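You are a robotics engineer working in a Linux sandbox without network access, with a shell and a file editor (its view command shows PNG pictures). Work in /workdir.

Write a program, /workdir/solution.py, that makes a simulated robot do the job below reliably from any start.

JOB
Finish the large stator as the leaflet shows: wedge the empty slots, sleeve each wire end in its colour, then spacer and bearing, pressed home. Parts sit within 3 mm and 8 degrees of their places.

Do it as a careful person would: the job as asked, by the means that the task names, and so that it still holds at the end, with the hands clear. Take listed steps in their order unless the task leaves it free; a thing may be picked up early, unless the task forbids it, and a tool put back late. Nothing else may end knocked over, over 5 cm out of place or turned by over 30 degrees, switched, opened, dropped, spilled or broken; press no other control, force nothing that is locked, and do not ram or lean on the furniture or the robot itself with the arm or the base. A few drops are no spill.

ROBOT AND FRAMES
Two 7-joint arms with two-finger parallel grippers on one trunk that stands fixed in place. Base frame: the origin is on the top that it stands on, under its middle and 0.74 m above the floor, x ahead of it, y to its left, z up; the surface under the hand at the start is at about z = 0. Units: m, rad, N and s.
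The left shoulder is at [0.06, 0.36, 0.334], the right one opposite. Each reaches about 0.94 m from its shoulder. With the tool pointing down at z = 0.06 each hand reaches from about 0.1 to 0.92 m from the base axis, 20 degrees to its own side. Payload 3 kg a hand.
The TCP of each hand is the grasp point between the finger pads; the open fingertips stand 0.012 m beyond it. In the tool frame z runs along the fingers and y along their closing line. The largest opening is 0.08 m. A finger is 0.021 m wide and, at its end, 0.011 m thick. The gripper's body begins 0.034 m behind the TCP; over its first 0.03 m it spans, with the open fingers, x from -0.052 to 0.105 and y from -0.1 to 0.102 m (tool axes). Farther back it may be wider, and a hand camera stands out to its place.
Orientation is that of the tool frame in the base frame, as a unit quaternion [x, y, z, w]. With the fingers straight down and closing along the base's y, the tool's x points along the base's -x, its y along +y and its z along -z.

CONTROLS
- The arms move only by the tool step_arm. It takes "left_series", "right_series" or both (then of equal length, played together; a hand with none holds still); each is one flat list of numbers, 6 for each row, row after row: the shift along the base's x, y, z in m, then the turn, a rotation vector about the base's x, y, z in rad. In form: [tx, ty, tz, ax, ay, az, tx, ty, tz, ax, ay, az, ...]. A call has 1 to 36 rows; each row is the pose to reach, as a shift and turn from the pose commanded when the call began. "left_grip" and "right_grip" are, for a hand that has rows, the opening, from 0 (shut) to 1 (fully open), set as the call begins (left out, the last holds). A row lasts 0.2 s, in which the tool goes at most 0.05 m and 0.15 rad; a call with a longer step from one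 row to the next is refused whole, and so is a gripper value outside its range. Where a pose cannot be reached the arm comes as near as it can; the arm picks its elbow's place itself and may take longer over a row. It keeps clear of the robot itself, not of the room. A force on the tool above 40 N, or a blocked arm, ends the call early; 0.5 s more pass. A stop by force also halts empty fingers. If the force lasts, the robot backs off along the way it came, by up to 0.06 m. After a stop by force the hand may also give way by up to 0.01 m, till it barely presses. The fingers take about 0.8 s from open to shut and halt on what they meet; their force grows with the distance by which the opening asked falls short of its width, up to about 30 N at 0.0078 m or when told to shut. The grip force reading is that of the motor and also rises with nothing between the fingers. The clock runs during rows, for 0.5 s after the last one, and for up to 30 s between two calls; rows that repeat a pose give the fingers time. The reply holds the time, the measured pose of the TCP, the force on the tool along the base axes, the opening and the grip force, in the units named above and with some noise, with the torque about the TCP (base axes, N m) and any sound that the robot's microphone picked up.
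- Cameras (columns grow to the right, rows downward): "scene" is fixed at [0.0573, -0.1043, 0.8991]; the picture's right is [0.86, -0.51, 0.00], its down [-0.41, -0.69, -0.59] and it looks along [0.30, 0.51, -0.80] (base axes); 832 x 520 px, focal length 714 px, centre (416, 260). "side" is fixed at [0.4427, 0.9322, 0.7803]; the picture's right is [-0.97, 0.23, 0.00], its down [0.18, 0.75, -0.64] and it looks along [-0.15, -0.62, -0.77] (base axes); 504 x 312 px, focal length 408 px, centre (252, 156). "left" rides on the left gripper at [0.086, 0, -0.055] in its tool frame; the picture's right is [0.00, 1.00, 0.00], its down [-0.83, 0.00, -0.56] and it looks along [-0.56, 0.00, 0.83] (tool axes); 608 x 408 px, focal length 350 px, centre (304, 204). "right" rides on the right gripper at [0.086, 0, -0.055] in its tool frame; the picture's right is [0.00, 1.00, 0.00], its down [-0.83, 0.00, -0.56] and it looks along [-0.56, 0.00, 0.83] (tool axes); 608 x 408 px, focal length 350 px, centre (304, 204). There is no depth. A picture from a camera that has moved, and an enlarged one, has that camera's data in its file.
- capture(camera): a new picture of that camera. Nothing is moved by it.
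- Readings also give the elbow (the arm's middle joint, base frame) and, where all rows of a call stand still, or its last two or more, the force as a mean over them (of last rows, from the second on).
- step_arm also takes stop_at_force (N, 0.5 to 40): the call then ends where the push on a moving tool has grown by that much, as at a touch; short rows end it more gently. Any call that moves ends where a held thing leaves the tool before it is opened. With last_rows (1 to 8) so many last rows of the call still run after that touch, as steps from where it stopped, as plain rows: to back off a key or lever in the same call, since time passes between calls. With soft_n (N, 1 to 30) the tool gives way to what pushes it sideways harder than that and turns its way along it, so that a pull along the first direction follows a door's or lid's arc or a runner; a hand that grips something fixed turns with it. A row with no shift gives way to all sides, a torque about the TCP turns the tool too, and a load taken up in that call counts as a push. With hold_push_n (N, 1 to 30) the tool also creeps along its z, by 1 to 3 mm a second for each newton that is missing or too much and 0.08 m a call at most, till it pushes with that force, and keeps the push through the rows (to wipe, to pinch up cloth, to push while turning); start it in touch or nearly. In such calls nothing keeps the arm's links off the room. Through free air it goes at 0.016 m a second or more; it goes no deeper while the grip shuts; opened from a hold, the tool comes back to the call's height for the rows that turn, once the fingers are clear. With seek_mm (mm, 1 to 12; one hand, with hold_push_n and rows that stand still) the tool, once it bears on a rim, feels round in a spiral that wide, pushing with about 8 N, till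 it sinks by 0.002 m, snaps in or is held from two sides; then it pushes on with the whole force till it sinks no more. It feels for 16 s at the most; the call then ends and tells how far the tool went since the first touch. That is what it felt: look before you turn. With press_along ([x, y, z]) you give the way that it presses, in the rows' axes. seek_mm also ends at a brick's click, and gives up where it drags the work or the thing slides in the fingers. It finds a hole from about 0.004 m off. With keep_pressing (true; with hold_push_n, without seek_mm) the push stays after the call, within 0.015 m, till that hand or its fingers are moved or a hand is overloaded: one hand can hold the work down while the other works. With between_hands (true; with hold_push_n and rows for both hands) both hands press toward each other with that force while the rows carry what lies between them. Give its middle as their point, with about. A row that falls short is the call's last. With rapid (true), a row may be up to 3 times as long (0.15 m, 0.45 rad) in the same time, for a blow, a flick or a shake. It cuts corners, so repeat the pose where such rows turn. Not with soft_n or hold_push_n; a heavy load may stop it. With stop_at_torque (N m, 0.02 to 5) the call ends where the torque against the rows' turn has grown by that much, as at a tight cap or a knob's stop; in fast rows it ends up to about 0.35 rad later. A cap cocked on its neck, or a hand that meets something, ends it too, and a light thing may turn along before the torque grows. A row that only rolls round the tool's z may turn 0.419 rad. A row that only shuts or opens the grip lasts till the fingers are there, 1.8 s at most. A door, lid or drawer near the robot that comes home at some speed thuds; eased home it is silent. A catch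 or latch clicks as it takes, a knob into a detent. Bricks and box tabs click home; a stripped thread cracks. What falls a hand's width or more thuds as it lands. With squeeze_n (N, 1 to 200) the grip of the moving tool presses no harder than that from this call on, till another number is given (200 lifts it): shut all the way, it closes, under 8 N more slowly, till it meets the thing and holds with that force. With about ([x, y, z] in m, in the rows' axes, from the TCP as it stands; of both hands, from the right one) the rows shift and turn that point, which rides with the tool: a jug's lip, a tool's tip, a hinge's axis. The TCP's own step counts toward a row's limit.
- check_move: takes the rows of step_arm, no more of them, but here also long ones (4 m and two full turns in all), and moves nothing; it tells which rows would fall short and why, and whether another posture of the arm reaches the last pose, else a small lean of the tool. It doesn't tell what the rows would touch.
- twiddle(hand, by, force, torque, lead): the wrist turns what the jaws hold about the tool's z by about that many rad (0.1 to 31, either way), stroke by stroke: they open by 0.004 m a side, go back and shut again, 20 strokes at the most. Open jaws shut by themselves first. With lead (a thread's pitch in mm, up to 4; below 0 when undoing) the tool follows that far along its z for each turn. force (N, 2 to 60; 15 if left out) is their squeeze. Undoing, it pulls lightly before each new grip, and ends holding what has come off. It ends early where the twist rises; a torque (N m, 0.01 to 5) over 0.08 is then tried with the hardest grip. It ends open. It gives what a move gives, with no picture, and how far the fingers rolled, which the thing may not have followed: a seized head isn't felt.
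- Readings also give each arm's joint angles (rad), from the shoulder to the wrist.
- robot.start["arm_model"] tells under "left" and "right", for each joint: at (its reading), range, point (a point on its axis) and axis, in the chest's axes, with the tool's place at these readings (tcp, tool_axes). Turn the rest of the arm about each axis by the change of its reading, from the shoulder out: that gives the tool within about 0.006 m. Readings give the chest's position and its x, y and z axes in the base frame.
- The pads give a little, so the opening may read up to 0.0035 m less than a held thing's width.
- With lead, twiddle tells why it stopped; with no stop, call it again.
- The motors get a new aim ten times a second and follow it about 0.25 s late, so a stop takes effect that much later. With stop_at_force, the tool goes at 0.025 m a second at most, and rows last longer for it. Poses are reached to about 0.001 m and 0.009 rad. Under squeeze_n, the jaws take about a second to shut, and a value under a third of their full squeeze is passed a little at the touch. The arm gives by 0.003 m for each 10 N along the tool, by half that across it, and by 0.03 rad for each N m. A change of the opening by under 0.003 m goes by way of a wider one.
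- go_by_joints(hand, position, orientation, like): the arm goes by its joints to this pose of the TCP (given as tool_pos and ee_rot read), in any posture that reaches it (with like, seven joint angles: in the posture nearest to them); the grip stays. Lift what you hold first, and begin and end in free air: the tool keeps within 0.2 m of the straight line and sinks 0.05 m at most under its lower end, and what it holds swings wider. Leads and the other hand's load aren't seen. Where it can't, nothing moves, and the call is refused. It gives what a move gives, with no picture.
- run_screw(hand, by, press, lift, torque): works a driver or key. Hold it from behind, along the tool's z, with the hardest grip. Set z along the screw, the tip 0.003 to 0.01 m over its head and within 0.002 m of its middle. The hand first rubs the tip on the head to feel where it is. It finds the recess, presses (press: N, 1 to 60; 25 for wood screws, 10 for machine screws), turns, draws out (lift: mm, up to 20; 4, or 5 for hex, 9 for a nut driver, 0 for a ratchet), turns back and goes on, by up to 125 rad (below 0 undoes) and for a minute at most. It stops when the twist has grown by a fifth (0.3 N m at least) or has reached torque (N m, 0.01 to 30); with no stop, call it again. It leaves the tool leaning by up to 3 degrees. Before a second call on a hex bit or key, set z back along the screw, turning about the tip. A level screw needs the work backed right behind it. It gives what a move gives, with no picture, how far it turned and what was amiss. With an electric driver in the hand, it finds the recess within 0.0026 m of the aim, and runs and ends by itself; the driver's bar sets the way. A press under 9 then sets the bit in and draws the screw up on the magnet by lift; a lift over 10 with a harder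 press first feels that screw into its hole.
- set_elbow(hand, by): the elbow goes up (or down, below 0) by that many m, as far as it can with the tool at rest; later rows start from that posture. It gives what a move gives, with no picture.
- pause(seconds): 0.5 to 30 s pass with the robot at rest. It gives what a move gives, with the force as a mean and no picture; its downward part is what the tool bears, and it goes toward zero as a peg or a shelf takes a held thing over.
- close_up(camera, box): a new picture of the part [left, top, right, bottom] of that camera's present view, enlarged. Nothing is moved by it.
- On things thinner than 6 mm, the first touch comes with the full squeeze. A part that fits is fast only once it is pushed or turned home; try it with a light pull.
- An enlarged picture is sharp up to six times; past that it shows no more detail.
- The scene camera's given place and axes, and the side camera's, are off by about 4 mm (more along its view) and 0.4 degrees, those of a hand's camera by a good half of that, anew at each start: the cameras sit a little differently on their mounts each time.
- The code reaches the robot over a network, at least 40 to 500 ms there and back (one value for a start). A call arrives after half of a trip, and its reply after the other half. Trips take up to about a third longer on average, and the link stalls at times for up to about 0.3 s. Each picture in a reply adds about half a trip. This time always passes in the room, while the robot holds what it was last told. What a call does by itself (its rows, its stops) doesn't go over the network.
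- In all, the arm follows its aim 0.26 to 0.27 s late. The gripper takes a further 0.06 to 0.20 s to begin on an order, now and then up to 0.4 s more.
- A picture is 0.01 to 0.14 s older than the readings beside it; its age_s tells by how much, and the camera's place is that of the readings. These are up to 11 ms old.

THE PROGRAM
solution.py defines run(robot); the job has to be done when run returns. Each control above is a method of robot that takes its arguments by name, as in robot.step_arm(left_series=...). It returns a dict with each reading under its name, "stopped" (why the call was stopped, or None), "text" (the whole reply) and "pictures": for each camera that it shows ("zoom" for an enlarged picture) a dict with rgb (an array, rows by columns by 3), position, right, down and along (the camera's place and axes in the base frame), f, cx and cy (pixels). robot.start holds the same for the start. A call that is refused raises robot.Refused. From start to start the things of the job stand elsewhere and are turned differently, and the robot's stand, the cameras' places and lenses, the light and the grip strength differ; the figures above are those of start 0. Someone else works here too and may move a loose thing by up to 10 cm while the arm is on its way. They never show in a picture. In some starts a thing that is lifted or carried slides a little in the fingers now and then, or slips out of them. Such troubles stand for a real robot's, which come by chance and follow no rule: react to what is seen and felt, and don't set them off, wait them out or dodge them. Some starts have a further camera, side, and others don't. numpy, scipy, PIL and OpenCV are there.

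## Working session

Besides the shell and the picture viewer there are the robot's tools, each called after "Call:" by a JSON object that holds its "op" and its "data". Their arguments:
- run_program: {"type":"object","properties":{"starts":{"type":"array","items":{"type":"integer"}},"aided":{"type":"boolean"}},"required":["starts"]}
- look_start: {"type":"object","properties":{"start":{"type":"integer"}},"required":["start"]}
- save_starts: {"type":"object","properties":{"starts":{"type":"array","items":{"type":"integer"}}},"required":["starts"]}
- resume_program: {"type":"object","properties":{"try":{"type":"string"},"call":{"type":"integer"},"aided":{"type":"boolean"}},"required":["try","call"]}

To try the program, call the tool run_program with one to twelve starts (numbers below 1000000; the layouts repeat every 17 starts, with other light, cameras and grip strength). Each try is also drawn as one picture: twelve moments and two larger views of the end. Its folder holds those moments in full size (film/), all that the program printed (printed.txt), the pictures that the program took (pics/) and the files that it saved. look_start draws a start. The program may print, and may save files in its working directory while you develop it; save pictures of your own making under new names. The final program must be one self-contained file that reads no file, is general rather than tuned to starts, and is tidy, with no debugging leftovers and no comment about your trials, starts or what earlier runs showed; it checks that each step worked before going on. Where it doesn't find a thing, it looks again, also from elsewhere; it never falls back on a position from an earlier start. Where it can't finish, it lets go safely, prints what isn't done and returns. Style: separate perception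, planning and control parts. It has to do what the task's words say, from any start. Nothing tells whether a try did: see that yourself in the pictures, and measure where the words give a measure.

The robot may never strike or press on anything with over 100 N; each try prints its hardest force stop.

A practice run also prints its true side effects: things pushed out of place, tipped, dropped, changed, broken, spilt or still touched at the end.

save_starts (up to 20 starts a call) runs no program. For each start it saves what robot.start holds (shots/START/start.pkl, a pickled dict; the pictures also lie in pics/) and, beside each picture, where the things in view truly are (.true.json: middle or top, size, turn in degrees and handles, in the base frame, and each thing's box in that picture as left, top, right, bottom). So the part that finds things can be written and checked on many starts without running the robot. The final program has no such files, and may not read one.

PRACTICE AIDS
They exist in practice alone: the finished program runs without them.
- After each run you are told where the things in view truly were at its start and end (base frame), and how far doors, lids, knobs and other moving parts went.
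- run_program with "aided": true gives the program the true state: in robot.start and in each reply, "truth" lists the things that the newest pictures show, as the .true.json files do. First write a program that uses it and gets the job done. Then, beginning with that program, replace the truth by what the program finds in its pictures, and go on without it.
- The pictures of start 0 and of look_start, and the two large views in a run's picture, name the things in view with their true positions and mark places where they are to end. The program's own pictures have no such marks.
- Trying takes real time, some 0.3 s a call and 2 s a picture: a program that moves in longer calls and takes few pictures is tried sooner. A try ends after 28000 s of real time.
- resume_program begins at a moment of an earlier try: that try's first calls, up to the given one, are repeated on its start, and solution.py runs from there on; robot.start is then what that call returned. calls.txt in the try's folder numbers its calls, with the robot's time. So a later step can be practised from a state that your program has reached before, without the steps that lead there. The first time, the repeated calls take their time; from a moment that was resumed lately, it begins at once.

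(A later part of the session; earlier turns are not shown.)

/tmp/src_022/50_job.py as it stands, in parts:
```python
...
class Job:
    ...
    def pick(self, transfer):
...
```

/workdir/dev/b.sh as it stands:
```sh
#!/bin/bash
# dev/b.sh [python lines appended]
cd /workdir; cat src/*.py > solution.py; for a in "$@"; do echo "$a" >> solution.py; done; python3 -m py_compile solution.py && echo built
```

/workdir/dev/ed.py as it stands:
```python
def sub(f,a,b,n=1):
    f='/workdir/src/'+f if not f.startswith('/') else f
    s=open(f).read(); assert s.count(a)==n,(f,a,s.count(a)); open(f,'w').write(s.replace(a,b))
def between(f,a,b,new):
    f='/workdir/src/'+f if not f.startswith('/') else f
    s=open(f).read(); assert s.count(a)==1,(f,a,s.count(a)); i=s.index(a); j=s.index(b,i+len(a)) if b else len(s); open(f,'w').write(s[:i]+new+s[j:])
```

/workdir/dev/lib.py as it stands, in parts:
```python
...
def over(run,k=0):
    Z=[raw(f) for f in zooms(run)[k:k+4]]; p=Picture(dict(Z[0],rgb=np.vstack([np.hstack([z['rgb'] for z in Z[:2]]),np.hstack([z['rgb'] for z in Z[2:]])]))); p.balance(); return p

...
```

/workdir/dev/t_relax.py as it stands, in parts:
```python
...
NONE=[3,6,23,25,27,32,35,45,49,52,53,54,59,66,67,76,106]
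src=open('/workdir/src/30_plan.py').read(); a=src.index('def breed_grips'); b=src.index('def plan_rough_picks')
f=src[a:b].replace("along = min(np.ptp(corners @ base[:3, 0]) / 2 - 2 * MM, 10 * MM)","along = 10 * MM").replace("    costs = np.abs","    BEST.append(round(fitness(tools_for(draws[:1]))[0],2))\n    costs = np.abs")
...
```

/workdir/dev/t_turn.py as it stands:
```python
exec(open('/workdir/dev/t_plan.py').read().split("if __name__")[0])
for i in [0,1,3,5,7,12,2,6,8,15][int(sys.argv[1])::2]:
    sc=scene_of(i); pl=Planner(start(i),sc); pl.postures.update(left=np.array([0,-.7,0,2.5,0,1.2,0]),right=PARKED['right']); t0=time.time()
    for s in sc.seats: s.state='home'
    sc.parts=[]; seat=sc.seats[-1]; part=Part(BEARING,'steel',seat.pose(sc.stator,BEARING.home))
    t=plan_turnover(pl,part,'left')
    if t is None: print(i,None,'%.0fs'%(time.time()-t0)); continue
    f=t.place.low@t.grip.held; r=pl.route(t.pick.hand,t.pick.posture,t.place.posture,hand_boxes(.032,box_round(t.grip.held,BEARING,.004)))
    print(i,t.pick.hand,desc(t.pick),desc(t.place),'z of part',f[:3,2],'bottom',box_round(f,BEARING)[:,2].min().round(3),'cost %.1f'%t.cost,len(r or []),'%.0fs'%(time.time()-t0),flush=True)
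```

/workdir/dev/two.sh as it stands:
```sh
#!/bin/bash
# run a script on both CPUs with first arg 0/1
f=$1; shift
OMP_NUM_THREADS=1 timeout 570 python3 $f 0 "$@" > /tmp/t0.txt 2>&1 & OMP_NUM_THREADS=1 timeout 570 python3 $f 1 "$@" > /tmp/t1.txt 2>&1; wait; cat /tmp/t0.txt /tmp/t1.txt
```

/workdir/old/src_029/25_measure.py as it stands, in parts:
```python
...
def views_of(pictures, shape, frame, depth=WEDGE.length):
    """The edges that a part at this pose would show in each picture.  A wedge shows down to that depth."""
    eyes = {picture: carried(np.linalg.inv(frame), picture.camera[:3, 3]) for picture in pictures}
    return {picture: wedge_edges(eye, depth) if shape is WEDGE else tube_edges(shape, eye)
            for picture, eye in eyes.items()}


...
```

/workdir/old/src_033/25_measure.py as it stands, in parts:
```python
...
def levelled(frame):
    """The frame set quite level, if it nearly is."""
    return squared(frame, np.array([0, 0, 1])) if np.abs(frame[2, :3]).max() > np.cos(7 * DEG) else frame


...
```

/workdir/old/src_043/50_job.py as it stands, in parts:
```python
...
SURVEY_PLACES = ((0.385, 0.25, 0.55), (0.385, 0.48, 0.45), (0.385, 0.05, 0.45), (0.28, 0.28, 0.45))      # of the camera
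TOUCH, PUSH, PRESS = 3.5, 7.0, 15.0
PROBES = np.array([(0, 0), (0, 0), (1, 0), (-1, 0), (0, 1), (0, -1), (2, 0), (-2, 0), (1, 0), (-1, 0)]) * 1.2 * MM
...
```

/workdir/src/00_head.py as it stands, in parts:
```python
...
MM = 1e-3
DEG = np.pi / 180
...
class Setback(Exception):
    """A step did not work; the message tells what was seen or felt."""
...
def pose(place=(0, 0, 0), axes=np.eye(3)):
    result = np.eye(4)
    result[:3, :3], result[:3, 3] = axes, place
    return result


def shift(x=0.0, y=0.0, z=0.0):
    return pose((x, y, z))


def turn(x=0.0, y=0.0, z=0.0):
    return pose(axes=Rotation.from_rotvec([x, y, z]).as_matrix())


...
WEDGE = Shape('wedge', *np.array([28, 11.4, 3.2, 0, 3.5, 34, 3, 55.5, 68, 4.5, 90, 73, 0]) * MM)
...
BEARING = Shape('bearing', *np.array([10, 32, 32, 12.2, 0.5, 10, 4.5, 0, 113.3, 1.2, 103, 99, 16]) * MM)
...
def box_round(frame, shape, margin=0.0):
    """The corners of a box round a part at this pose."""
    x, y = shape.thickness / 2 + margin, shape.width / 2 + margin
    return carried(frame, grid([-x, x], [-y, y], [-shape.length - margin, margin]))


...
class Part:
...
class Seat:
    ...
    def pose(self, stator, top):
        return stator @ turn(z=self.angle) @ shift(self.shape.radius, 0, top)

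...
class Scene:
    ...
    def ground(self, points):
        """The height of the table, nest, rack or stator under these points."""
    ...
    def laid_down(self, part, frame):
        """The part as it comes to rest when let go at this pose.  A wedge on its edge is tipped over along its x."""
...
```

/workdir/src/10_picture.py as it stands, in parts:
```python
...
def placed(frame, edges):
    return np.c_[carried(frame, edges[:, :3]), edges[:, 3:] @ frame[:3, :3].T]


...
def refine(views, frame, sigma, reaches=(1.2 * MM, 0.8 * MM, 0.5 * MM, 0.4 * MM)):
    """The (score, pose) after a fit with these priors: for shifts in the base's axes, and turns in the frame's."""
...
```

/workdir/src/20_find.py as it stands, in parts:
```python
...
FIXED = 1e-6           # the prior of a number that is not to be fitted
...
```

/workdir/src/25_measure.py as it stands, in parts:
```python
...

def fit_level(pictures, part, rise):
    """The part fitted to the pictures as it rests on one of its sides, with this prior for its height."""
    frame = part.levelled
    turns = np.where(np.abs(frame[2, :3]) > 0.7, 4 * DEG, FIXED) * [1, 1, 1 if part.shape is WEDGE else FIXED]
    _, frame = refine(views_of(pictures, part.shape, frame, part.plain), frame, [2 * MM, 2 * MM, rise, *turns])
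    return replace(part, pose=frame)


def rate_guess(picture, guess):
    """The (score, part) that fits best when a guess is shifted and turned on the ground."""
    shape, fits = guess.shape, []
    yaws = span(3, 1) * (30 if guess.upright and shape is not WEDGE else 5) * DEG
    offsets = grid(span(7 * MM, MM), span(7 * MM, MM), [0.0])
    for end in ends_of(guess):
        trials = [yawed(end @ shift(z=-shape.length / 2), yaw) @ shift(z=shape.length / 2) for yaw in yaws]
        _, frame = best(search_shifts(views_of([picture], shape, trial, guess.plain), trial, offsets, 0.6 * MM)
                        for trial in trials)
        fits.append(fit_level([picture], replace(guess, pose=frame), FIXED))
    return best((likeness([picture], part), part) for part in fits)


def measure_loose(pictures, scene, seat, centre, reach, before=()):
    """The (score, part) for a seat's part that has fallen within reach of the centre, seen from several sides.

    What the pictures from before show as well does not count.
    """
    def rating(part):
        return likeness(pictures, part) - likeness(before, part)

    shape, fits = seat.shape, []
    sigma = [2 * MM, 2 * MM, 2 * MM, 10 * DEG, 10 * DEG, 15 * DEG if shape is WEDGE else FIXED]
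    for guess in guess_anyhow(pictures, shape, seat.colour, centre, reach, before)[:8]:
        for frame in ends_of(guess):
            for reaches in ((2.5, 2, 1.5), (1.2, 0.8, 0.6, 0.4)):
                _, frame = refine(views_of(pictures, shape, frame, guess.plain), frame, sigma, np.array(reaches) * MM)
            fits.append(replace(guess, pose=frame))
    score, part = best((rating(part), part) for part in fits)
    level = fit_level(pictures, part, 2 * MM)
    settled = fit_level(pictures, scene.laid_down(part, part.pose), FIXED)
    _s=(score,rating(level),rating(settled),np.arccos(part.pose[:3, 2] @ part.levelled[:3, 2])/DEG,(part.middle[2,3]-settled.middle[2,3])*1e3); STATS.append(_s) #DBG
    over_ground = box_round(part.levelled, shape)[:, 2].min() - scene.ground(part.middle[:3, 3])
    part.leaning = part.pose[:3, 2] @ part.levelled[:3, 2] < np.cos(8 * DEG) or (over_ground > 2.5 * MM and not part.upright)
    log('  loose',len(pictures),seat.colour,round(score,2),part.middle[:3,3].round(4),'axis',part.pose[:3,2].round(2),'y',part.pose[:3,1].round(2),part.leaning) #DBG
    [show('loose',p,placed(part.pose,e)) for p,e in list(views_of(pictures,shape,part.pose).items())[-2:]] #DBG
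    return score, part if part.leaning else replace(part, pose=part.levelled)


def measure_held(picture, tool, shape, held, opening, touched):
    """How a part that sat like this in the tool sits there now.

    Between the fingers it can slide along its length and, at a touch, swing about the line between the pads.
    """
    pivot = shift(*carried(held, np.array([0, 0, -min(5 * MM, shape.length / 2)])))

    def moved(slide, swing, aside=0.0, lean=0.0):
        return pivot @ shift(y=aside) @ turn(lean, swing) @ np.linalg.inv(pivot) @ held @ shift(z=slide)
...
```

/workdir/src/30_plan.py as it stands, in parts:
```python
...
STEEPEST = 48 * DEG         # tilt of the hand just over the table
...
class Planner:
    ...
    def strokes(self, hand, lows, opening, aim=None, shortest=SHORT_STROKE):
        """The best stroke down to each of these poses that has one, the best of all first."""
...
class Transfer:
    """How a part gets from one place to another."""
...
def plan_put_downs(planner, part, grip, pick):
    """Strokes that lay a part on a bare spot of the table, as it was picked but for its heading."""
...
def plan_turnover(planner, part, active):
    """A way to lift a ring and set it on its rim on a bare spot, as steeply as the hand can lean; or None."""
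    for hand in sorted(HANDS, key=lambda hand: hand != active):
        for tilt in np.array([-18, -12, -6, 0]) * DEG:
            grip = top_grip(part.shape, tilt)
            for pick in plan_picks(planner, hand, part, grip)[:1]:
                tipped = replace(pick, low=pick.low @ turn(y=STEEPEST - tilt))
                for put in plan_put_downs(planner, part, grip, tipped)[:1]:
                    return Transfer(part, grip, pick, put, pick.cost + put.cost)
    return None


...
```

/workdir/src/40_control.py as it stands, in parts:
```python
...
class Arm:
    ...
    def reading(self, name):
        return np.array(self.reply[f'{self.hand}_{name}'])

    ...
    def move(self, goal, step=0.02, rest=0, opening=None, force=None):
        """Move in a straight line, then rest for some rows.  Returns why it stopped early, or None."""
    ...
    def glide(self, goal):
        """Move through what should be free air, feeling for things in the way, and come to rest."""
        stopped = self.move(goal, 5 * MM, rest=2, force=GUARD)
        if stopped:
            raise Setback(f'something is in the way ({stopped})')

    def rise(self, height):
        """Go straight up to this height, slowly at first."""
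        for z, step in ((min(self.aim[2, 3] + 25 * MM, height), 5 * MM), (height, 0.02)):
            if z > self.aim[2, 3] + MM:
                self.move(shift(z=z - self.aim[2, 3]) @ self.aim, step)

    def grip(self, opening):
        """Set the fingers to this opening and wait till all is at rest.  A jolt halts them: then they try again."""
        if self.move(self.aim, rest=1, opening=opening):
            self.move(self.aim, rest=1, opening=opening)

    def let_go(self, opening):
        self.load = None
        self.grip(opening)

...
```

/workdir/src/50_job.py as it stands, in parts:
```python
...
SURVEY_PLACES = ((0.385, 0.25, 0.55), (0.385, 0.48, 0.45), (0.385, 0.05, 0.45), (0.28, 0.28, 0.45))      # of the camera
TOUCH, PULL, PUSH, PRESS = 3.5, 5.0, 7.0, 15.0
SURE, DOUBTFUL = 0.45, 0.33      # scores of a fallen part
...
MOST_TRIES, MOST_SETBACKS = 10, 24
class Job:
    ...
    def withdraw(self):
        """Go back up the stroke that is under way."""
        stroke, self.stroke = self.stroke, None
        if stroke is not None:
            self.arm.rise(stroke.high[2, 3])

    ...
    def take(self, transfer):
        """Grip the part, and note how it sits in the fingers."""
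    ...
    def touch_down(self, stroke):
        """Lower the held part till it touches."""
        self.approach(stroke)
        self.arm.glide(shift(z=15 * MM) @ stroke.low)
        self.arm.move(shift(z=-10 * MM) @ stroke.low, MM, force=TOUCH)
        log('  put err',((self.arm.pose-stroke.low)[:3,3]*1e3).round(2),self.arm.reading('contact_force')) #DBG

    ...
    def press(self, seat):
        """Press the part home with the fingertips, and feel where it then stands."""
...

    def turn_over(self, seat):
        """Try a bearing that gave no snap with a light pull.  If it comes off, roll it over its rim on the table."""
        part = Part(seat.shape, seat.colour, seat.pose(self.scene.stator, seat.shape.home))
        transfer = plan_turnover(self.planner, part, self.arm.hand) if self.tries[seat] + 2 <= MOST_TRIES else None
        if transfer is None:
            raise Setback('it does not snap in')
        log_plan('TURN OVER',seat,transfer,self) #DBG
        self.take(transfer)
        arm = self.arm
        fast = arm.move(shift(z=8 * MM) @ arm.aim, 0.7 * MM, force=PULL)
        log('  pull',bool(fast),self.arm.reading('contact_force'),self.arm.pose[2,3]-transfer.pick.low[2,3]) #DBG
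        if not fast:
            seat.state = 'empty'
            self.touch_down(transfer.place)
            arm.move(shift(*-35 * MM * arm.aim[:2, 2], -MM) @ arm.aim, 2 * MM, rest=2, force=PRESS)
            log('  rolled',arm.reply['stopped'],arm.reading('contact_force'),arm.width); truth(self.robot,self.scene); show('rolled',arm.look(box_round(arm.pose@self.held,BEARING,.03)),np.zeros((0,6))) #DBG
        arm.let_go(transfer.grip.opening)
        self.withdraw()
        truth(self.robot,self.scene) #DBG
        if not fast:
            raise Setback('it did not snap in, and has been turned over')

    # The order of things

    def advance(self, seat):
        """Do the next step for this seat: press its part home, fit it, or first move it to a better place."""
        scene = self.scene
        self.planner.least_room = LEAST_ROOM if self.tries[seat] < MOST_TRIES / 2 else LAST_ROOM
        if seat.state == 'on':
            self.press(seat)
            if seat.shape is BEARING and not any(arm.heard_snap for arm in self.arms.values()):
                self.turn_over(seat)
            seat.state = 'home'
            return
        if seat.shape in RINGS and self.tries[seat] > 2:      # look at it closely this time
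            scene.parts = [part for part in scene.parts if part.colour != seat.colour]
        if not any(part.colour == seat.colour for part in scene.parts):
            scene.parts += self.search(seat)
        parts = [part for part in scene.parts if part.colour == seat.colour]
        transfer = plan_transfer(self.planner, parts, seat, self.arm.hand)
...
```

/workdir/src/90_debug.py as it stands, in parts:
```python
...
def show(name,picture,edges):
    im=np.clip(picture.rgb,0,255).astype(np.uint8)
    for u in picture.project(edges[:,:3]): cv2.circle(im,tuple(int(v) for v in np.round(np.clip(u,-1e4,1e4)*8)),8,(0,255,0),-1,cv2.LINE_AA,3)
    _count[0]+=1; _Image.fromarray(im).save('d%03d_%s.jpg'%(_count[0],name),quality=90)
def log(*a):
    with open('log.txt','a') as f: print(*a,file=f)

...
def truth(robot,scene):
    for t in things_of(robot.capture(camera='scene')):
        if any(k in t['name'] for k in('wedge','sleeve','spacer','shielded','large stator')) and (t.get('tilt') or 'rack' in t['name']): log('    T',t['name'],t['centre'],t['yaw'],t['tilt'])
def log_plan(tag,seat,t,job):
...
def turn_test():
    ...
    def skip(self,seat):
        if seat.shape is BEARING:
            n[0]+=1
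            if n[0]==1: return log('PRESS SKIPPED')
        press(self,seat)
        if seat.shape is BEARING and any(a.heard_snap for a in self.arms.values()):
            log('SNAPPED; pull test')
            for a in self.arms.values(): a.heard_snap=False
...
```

```bash
cd /workdir; cat > /tmp/e8.py <<'EOF'
exec(open('/workdir/dev/ed.py').read())
between('25_measure.py','def fit_level(','def rate_guess(','''def fit_level(pictures, part):
    """The part fitted to the pictures by shifting and turning it on the ground."""
    frame = part.pose
    turns = np.where(np.abs(frame[2, :3]) > 0.7, 4 * DEG, FIXED) * [1, 1, 1 if part.shape is WEDGE else FIXED]
    _, frame = refine(views_of(pictures, part.shape, frame, part.plain), frame, [2 * MM, 2 * MM, FIXED, *turns])
    return replace(part, pose=frame)


''')
sub('25_measure.py','replace(guess, pose=frame), FIXED))','replace(guess, pose=frame)))')
between('25_measure.py','    level = fit_level(pictures, part, 2 * MM)','def measure_held(','''    settled = fit_level(pictures, scene.laid_down(part, part.pose))
    log('  loose',len(pictures),seat.colour,round(score,2),'settled',round(rating(settled),2),part.middle[:3,3].round(4),'axis',part.pose[:3,2].round(2),'y',part.pose[:3,1].round(2)) #DBG
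    [show('loose',p,placed(part.pose,e)) for p,e in list(views_of(pictures,shape,part.pose).items())[-2:]] #DBG
    if rating(settled) > 0.9 * score:
        return score, settled
    aloft = box_round(part.levelled, shape)[:, 2].min() > scene.ground(part.middle[:3, 3]) + 2.5 * MM
    if part.pose[:3, 2] @ part.levelled[:3, 2] < np.cos(8 * DEG) or (aloft and not part.upright):
        return score, replace(part, leaning=True)
    return score, replace(part, pose=part.levelled)


''')
sub('30_plan.py','''        for tilt in np.array([-18, -12, -6, 0]) * DEG:''','''        for tilt in np.array([-37, -32]) * DEG:''')
sub('30_plan.py','''                for put in plan_put_downs(planner, part, grip, tipped)[:1]:
                    return Transfer(part, grip, pick, put, pick.cost + put.cost)
''','''                for put in plan_put_downs(planner, part, grip, tipped):
                    if planner.strokes(hand, [put.low @ turn(y=-STEEPEST)], grip.opening):
                        return Transfer(part, grip, pick, put, pick.cost + put.cost)
''')
sub('30_plan.py','"""A way to lift a ring and set it on its rim on a bare spot, as steeply as the hand can lean; or None."""','"""A way to lift a ring and set it on its rim on a bare spot where the hand can also stand upright; or None."""')
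between('50_job.py','    def turn_over(self, seat):','    # The order of things','''    def roll_over(self, stroke):
        """Set the held ring on its rim, grip it anew with the hand upright, and tip it on to its other face."""
        arm, opening = self.arm, self.transfer.grip.opening
        self.touch_down(stroke)
        leaning, middle = arm.aim, shift(*(self.held @ shift(z=-self.transfer.part.shape.length / 2))[:3, 3])
        arm.let_go(opening)
        truth(self.robot,self.scene) #DBG
        arm.glide(shift(z=MM) @ leaning @ middle @ turn(y=-STEEPEST) @ np.linalg.inv(middle))
        arm.grip(0)
        log('  regrip',arm.width) #DBG
        arm.move(shift(z=2 * MM) @ arm.aim)
        arm.glide(shift(z=2 * MM) @ leaning)
        truth(self.robot,self.scene) #DBG
        arm.grip(opening)
        self.withdraw()
        truth(self.robot,self.scene) #DBG

    def try_bearing(self, seat):
        """Pull lightly at a bearing that gave no snap.  If it comes off, it is upside down: turn it over."""
        part = Part(seat.shape, seat.colour, seat.pose(self.scene.stator, seat.shape.home))
        transfer = plan_turnover(self.planner, part, self.arm.hand) if self.tries[seat] + 2 <= MOST_TRIES else None
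        if transfer is None:
            raise Setback('it does not snap in')
        log_plan('TURN OVER',seat,transfer,self) #DBG
        self.take(transfer)
        fast = self.arm.move(shift(z=6 * MM) @ self.arm.aim, 0.25 * MM, force=TOUCH)
        log('  pull',bool(fast),self.arm.reading('contact_force'),self.arm.pose[2,3]-transfer.pick.low[2,3]) #DBG
        if not fast:
            seat.state = 'empty'
            self.roll_over(transfer.place)
            raise Setback('it did not snap in, and has been turned over')
        self.arm.let_go(transfer.grip.opening)
        self.press(seat)

''')
sub('50_job.py','self.turn_over(seat)','self.try_bearing(seat)')
sub('50_job.py','TOUCH, PULL, PUSH, PRESS = 3.5, 5.0, 7.0, 15.0','TOUCH, PUSH, PRESS = 3.5, 7.0, 15.0')
sub('90_debug.py',"        if seat.shape is BEARING and any(a.heard_snap for a in self.arms.values()):","        if seat.shape is BEARING and any(a.heard_snap for a in self.arms.values()) and n[0]<50:\n            n[0]=50")
EOF
python3 /tmp/e8.py; dev/two.sh dev/t_turn.py; dev/b.sh "turn_test()"
```

```text
0 left  180/-37  -30/ 48 z of part [ 0.863 -0.498  0.087] bottom 0.003 cost 2.2 1 1s
3 left  180/-37   -0/ 48 z of part [ 0.996 -0.     0.087] bottom 0.003 cost 2.2 1 1s
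7 left  180/-37  -60/ 48 z of part [ 0.498 -0.863  0.087] bottom 0.003 cost 2.3 1 1s
2 left  180/-37  -30/ 48 z of part [ 0.863 -0.498  0.087] bottom 0.003 cost 2.2 1 1s
8 left  180/-37   30/ 48 z of part [0.863 0.498 0.087] bottom 0.003 cost 2.3 1 1s
1 left  180/-37  -30/ 48 z of part [ 0.863 -0.498  0.087] bottom 0.003 cost 2.2 1 2s
5 left  180/-37  -60/ 48 z of part [ 0.498 -0.863  0.087] bottom 0.003 cost 2.3 1 1s
12 left  180/-37   60/ 48 z of part [0.498 0.863 0.087] bottom 0.003 cost 2.3 1 1s
6 left  180/-37 -150/ 48 z of part [-0.863 -0.498  0.087] bottom 0.003 cost 2.4 2 1s
15 left  180/-37  -60/ 48 z of part [ 0.498 -0.863  0.087] bottom 0.003 cost 2.3 1 1s
built
```

```bash
cd /workdir; cat > /tmp/e9.py <<'EOF'
exec(open('/workdir/dev/ed.py').read())
sub('50_job.py','''        arm.move(shift(z=2 * MM) @ arm.aim)
        arm.glide(shift(z=2 * MM) @ leaning)''','''        arm.rise(arm.aim[2, 3] + 3 * MM)
        arm.glide(shift(z=4 * MM) @ leaning)''')
EOF
python3 /tmp/e9.py; dev/b.sh "turn_test()"
```

```text
built
```

Call:
{"op": "run_program", "data": {"starts": [0,3,7,1], "aided": true}}

```text
start 0: the program ran to its end; ended at 1161 s after 462 calls; force stops 0; side effects: fs bearing is still touched; picture: runs/045_start0/film.png
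truly, at the start (base frame, m): red sleeve middle [0.407, 0.211, 0.03], turned -78.0 degrees; yellow sleeve middle [0.424, 0.133, 0.03], turned -78.0 degrees; blue sleeve middle [0.398, 0.25, 0.03], turned -78.0 degrees; black sleeve middle [0.415, 0.172, 0.03], turned -78.0 degrees; slot wedge middle [0.414, 0.618, 0.02], turned -110.0 degrees; slot wedge middle [0.4, 0.581, 0.02], turned -110.0 degrees; slot wedge middle [0.386, 0.543, 0.02], turned -110.0 degrees; slot wedge middle [0.373, 0.506, 0.02], turned -110.0 degrees; brass spacer middle [0.215, 0.593, 0.006], turned 100.0 degrees; shielded bearing middle [0.463, 0.315, 0.005], turned -26.0 degrees; large stator middle [0.36, 0.37, 0.061], turned -90.0 degrees; wedge rack middle [0.393, 0.562, 0.008], turned -110.0 degrees; upper motor cover middle [0.415, -0.055, 0.021], turned -70.0 degrees; cover screw middle [0.505, -0.235, 0.041], turned -90.0 degrees; stator leaflet middle [0.641, 0.367, 0.133], turned -89.0 degrees; ceiling fan motor leaflet middle [0.637, -0.28, 0.133], turned -90.0 degrees
truly, at the end (base frame, m): red sleeve middle [0.407, 0.211, 0.03], turned -78.0 degrees; yellow sleeve middle [0.424, 0.133, 0.03], turned -78.0 degrees; blue sleeve middle [0.399, 0.25, 0.03], turned -78.0 degrees; black sleeve middle [0.415, 0.172, 0.03], turned -78.0 degrees; slot wedge middle [0.414, 0.618, 0.02], turned -110.0 degrees; slot wedge middle [0.4, 0.581, 0.02], turned -110.0 degrees; slot wedge middle [0.386, 0.543, 0.02], turned -110.0 degrees; slot wedge middle [0.373, 0.506, 0.02], turned -110.0 degrees; brass spacer middle [0.36, 0.37, 0.083], turned 39.0 degrees; shielded bearing middle [0.381, -0.366, 0.461], turned 33.0 degrees; yellow screwdriver middle [0.505, -0.332, 0.083], turned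 -90.0 degrees; folded blue shorts middle [0.33, 0.883, 0.024], turned -89.0 degrees; folded grey shorts middle [0.324, 0.874, 0.008], turned -91.0 degrees; cover screw middle [0.505, -0.295, 0.041], turned -90.0 degrees
steel bearing: pressed, the fingertips stand -7.6 mm above its home
steel bearing: pressed, the fingertips stand 6.7 mm above its home
steel bearing: neither hand can bring the part there
steel bearing: no part for it is found
steel bearing: no part for it is found
Not done: steel bearing

start 3: the program ran to its end; ended at 1365 s after 465 calls; force stops 0; side effects: none; picture: runs/045_start3/film.png
truly, at the start (base frame, m): red sleeve middle [0.155, 0.009, 0.03], turned -55.0 degrees; yellow sleeve middle [0.2, -0.056, 0.03], turned -55.0 degrees; blue sleeve middle [0.132, 0.042, 0.03], turned -55.0 degrees; black sleeve middle [0.178, -0.024, 0.03], turned -55.0 degrees; slot wedge middle [0.187, 0.283, 0.02], turned -86.0 degrees; slot wedge middle [0.19, 0.243, 0.02], turned -86.0 degrees; slot wedge middle [0.193, 0.203, 0.02], turned -86.0 degrees; slot wedge middle [0.196, 0.163, 0.02], turned -86.0 degrees; brass spacer middle [0.396, 0.227, 0.006], turned -20.0 degrees; shielded bearing middle [0.344, -0.072, 0.005], turned -5.0 degrees; stator leaflet middle [0.579, 0.084, 0.133], turned -88.0 degrees; large stator middle [0.31, 0.12, 0.061], turned -90.0 degrees; folded blue shorts middle [0.28, 0.633, 0.024], turned -89.0 degrees; folded grey shorts middle [0.274, 0.624, 0.008], turned -91.0 degrees
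truly, at the end (base frame, m): yellow sleeve middle [0.2, -0.056, 0.03], turned -55.0 degrees; blue sleeve middle [0.132, 0.042, 0.03], turned -55.0 degrees; black sleeve middle [0.178, -0.024, 0.03], turned -55.0 degrees; slot wedge middle [0.187, 0.283, 0.02], turned -86.0 degrees; slot wedge middle [0.19, 0.243, 0.02], turned -86.0 degrees; slot wedge middle [0.193, 0.203, 0.02], turned -86.0 degrees; slot wedge middle [0.196, 0.163, 0.02], turned -86.0 degrees; brass spacer middle [0.309, 0.12, 0.083], turned -40.0 degrees; shielded bearing middle [0.477, 0.252, 0.015], turned -30.0 degrees
steel bearing: something is in the way (stopped in row 11 (left hand): the held thing left the tool; the commanded pose is now the measured one)
steel bearing: the part slipped out of the fingers
steel bearing: pressed, the fingertips stand -3.2 mm above its home
steel bearing: neither hand can bring the part there
steel bearing: no part for it is found
Not done: steel bearing

start 7: the program ran to its end; ended at 842 s after 338 calls; force stops 0; side effects: none; picture: runs/045_start7/film.png
truly, at the start (base frame, m): red sleeve middle [0.141, 0.064, 0.03], turned -55.0 degrees; yellow sleeve middle [0.187, -0.001, 0.03], turned -55.0 degrees; blue sleeve middle [0.118, 0.097, 0.03], turned -55.0 degrees; black sleeve middle [0.164, 0.031, 0.03], turned -55.0 degrees; slot wedge middle [0.272, 0.431, 0.02], turned -82.0 degrees; slot wedge middle [0.277, 0.392, 0.02], turned -82.0 degrees; slot wedge middle [0.283, 0.352, 0.02], turned -82.0 degrees; slot wedge middle [0.288, 0.312, 0.02], turned -82.0 degrees; brass spacer middle [0.126, 0.256, 0.006], turned -32.0 degrees; shielded bearing middle [0.347, 0.344, 0.005], turned 73.0 degrees; stator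 leaflet middle [0.524, 0.142, 0.133], turned -88.0 degrees; wedge rack middle [0.28, 0.372, 0.008], turned -82.0 degrees; folded blue shorts middle [0.28, 0.683, 0.024], turned -89.0 degrees; large stator middle [0.31, 0.17, 0.061], turned -90.0 degrees; folded grey shorts middle [0.274, 0.674, 0.008], turned -91.0 degrees
truly, at the end (base frame, m): red sleeve middle [0.141, 0.064, 0.03], turned -55.0 degrees; yellow sleeve middle [0.187, -0.001, 0.03], turned -55.0 degrees; blue sleeve middle [0.118, 0.097, 0.03], turned -55.0 degrees; black sleeve middle [0.164, 0.031, 0.03], turned -55.0 degrees; slot wedge middle [0.272, 0.431, 0.02], turned -82.0 degrees; slot wedge middle [0.277, 0.392, 0.02], turned -82.0 degrees; slot wedge middle [0.283, 0.352, 0.02], turned -82.0 degrees; slot wedge middle [0.288, 0.312, 0.02], turned -82.0 degrees; brass spacer middle [0.31, 0.17, 0.083], turned 119.0 degrees; shielded bearing middle [0.31, 0.169, 0.094], turned -71.0 degrees; cover screw middle [0.455, -0.435, 0.041], turned -90.0 degrees; folded blue shorts middle [0.28, 0.683, 0.024], turned -89.0 degrees; ceiling fan motor leaflet middle [0.587, -0.48, 0.133], turned -90.0 degrees
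steel bearing: it did not snap in, and has been turned over
steel bearing: it did not snap in, and has been turned over
The stator is finished.

start 1: the program ran to its end; ended at 1272 s after 496 calls; force stops 0; side effects: fs bearing on the floor; picture: runs/045_start1/film.png
truly, at the start (base frame, m): red sleeve middle [0.43, 0.293, 0.03], turned -106.0 degrees; yellow sleeve middle [0.408, 0.216, 0.03], turned -106.0 degrees; blue sleeve middle [0.442, 0.331, 0.03], turned -106.0 degrees; black sleeve middle [0.419, 0.254, 0.03], turned -106.0 degrees; slot wedge middle [0.154, 0.647, 0.02], turned -56.0 degrees; slot wedge middle [0.176, 0.613, 0.02], turned -56.0 degrees; slot wedge middle [0.198, 0.58, 0.02], turned -56.0 degrees; slot wedge middle [0.22, 0.547, 0.02], turned -56.0 degrees; brass spacer middle [0.419, 0.579, 0.006], turned -38.0 degrees; shielded bearing middle [0.267, 0.333, 0.005], turned 28.0 degrees; ceiling fan motor leaflet middle [0.637, -0.18, 0.133], turned -90.0 degrees; cover screw middle [0.505, -0.135, 0.041], turned -90.0 degrees; upper motor cover middle [0.415, 0.045, 0.021], turned -70.0 degrees; yellow screwdriver middle [0.505, -0.232, 0.083], turned -90.0 degrees; cover screw middle [0.505, -0.165, 0.041], turned -90.0 degrees; cover screw middle [0.505, -0.195, 0.041], turned -90.0 degrees
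truly, at the end (base frame, m): red sleeve middle [0.43, 0.293, 0.03], turned -106.0 degrees; yellow sleeve middle [0.408, 0.216, 0.03], turned -106.0 degrees; blue sleeve middle [0.442, 0.331, 0.03], turned -106.0 degrees; black sleeve middle [0.419, 0.254, 0.03], turned -106.0 degrees; slot wedge middle [0.154, 0.647, 0.02], turned -56.0 degrees; slot wedge middle [0.176, 0.613, 0.02], turned -56.0 degrees; slot wedge middle [0.198, 0.58, 0.02], turned -56.0 degrees; slot wedge middle [0.22, 0.547, 0.02], turned -56.0 degrees; brass spacer middle [0.359, 0.47, 0.083], turned -69.0 degrees; shielded bearing middle [-0.851, -0.135, -0.735], turned 107.0 degrees; yellow screwdriver middle [0.505, -0.232, 0.083], turned -90.0 degrees; wound stator middle [0.45, -0.39, 0.061], turned -90.0 degrees
steel bearing: it did not snap in, and has been turned over
steel bearing: the part is not where it was seen
steel bearing: it did not snap in, and has been turned over
steel bearing: pressed, the fingertips stand 11.4 mm above its home
steel bearing: neither hand can bring the part there
steel bearing: no part for it is found
Not done: steel bearing
```

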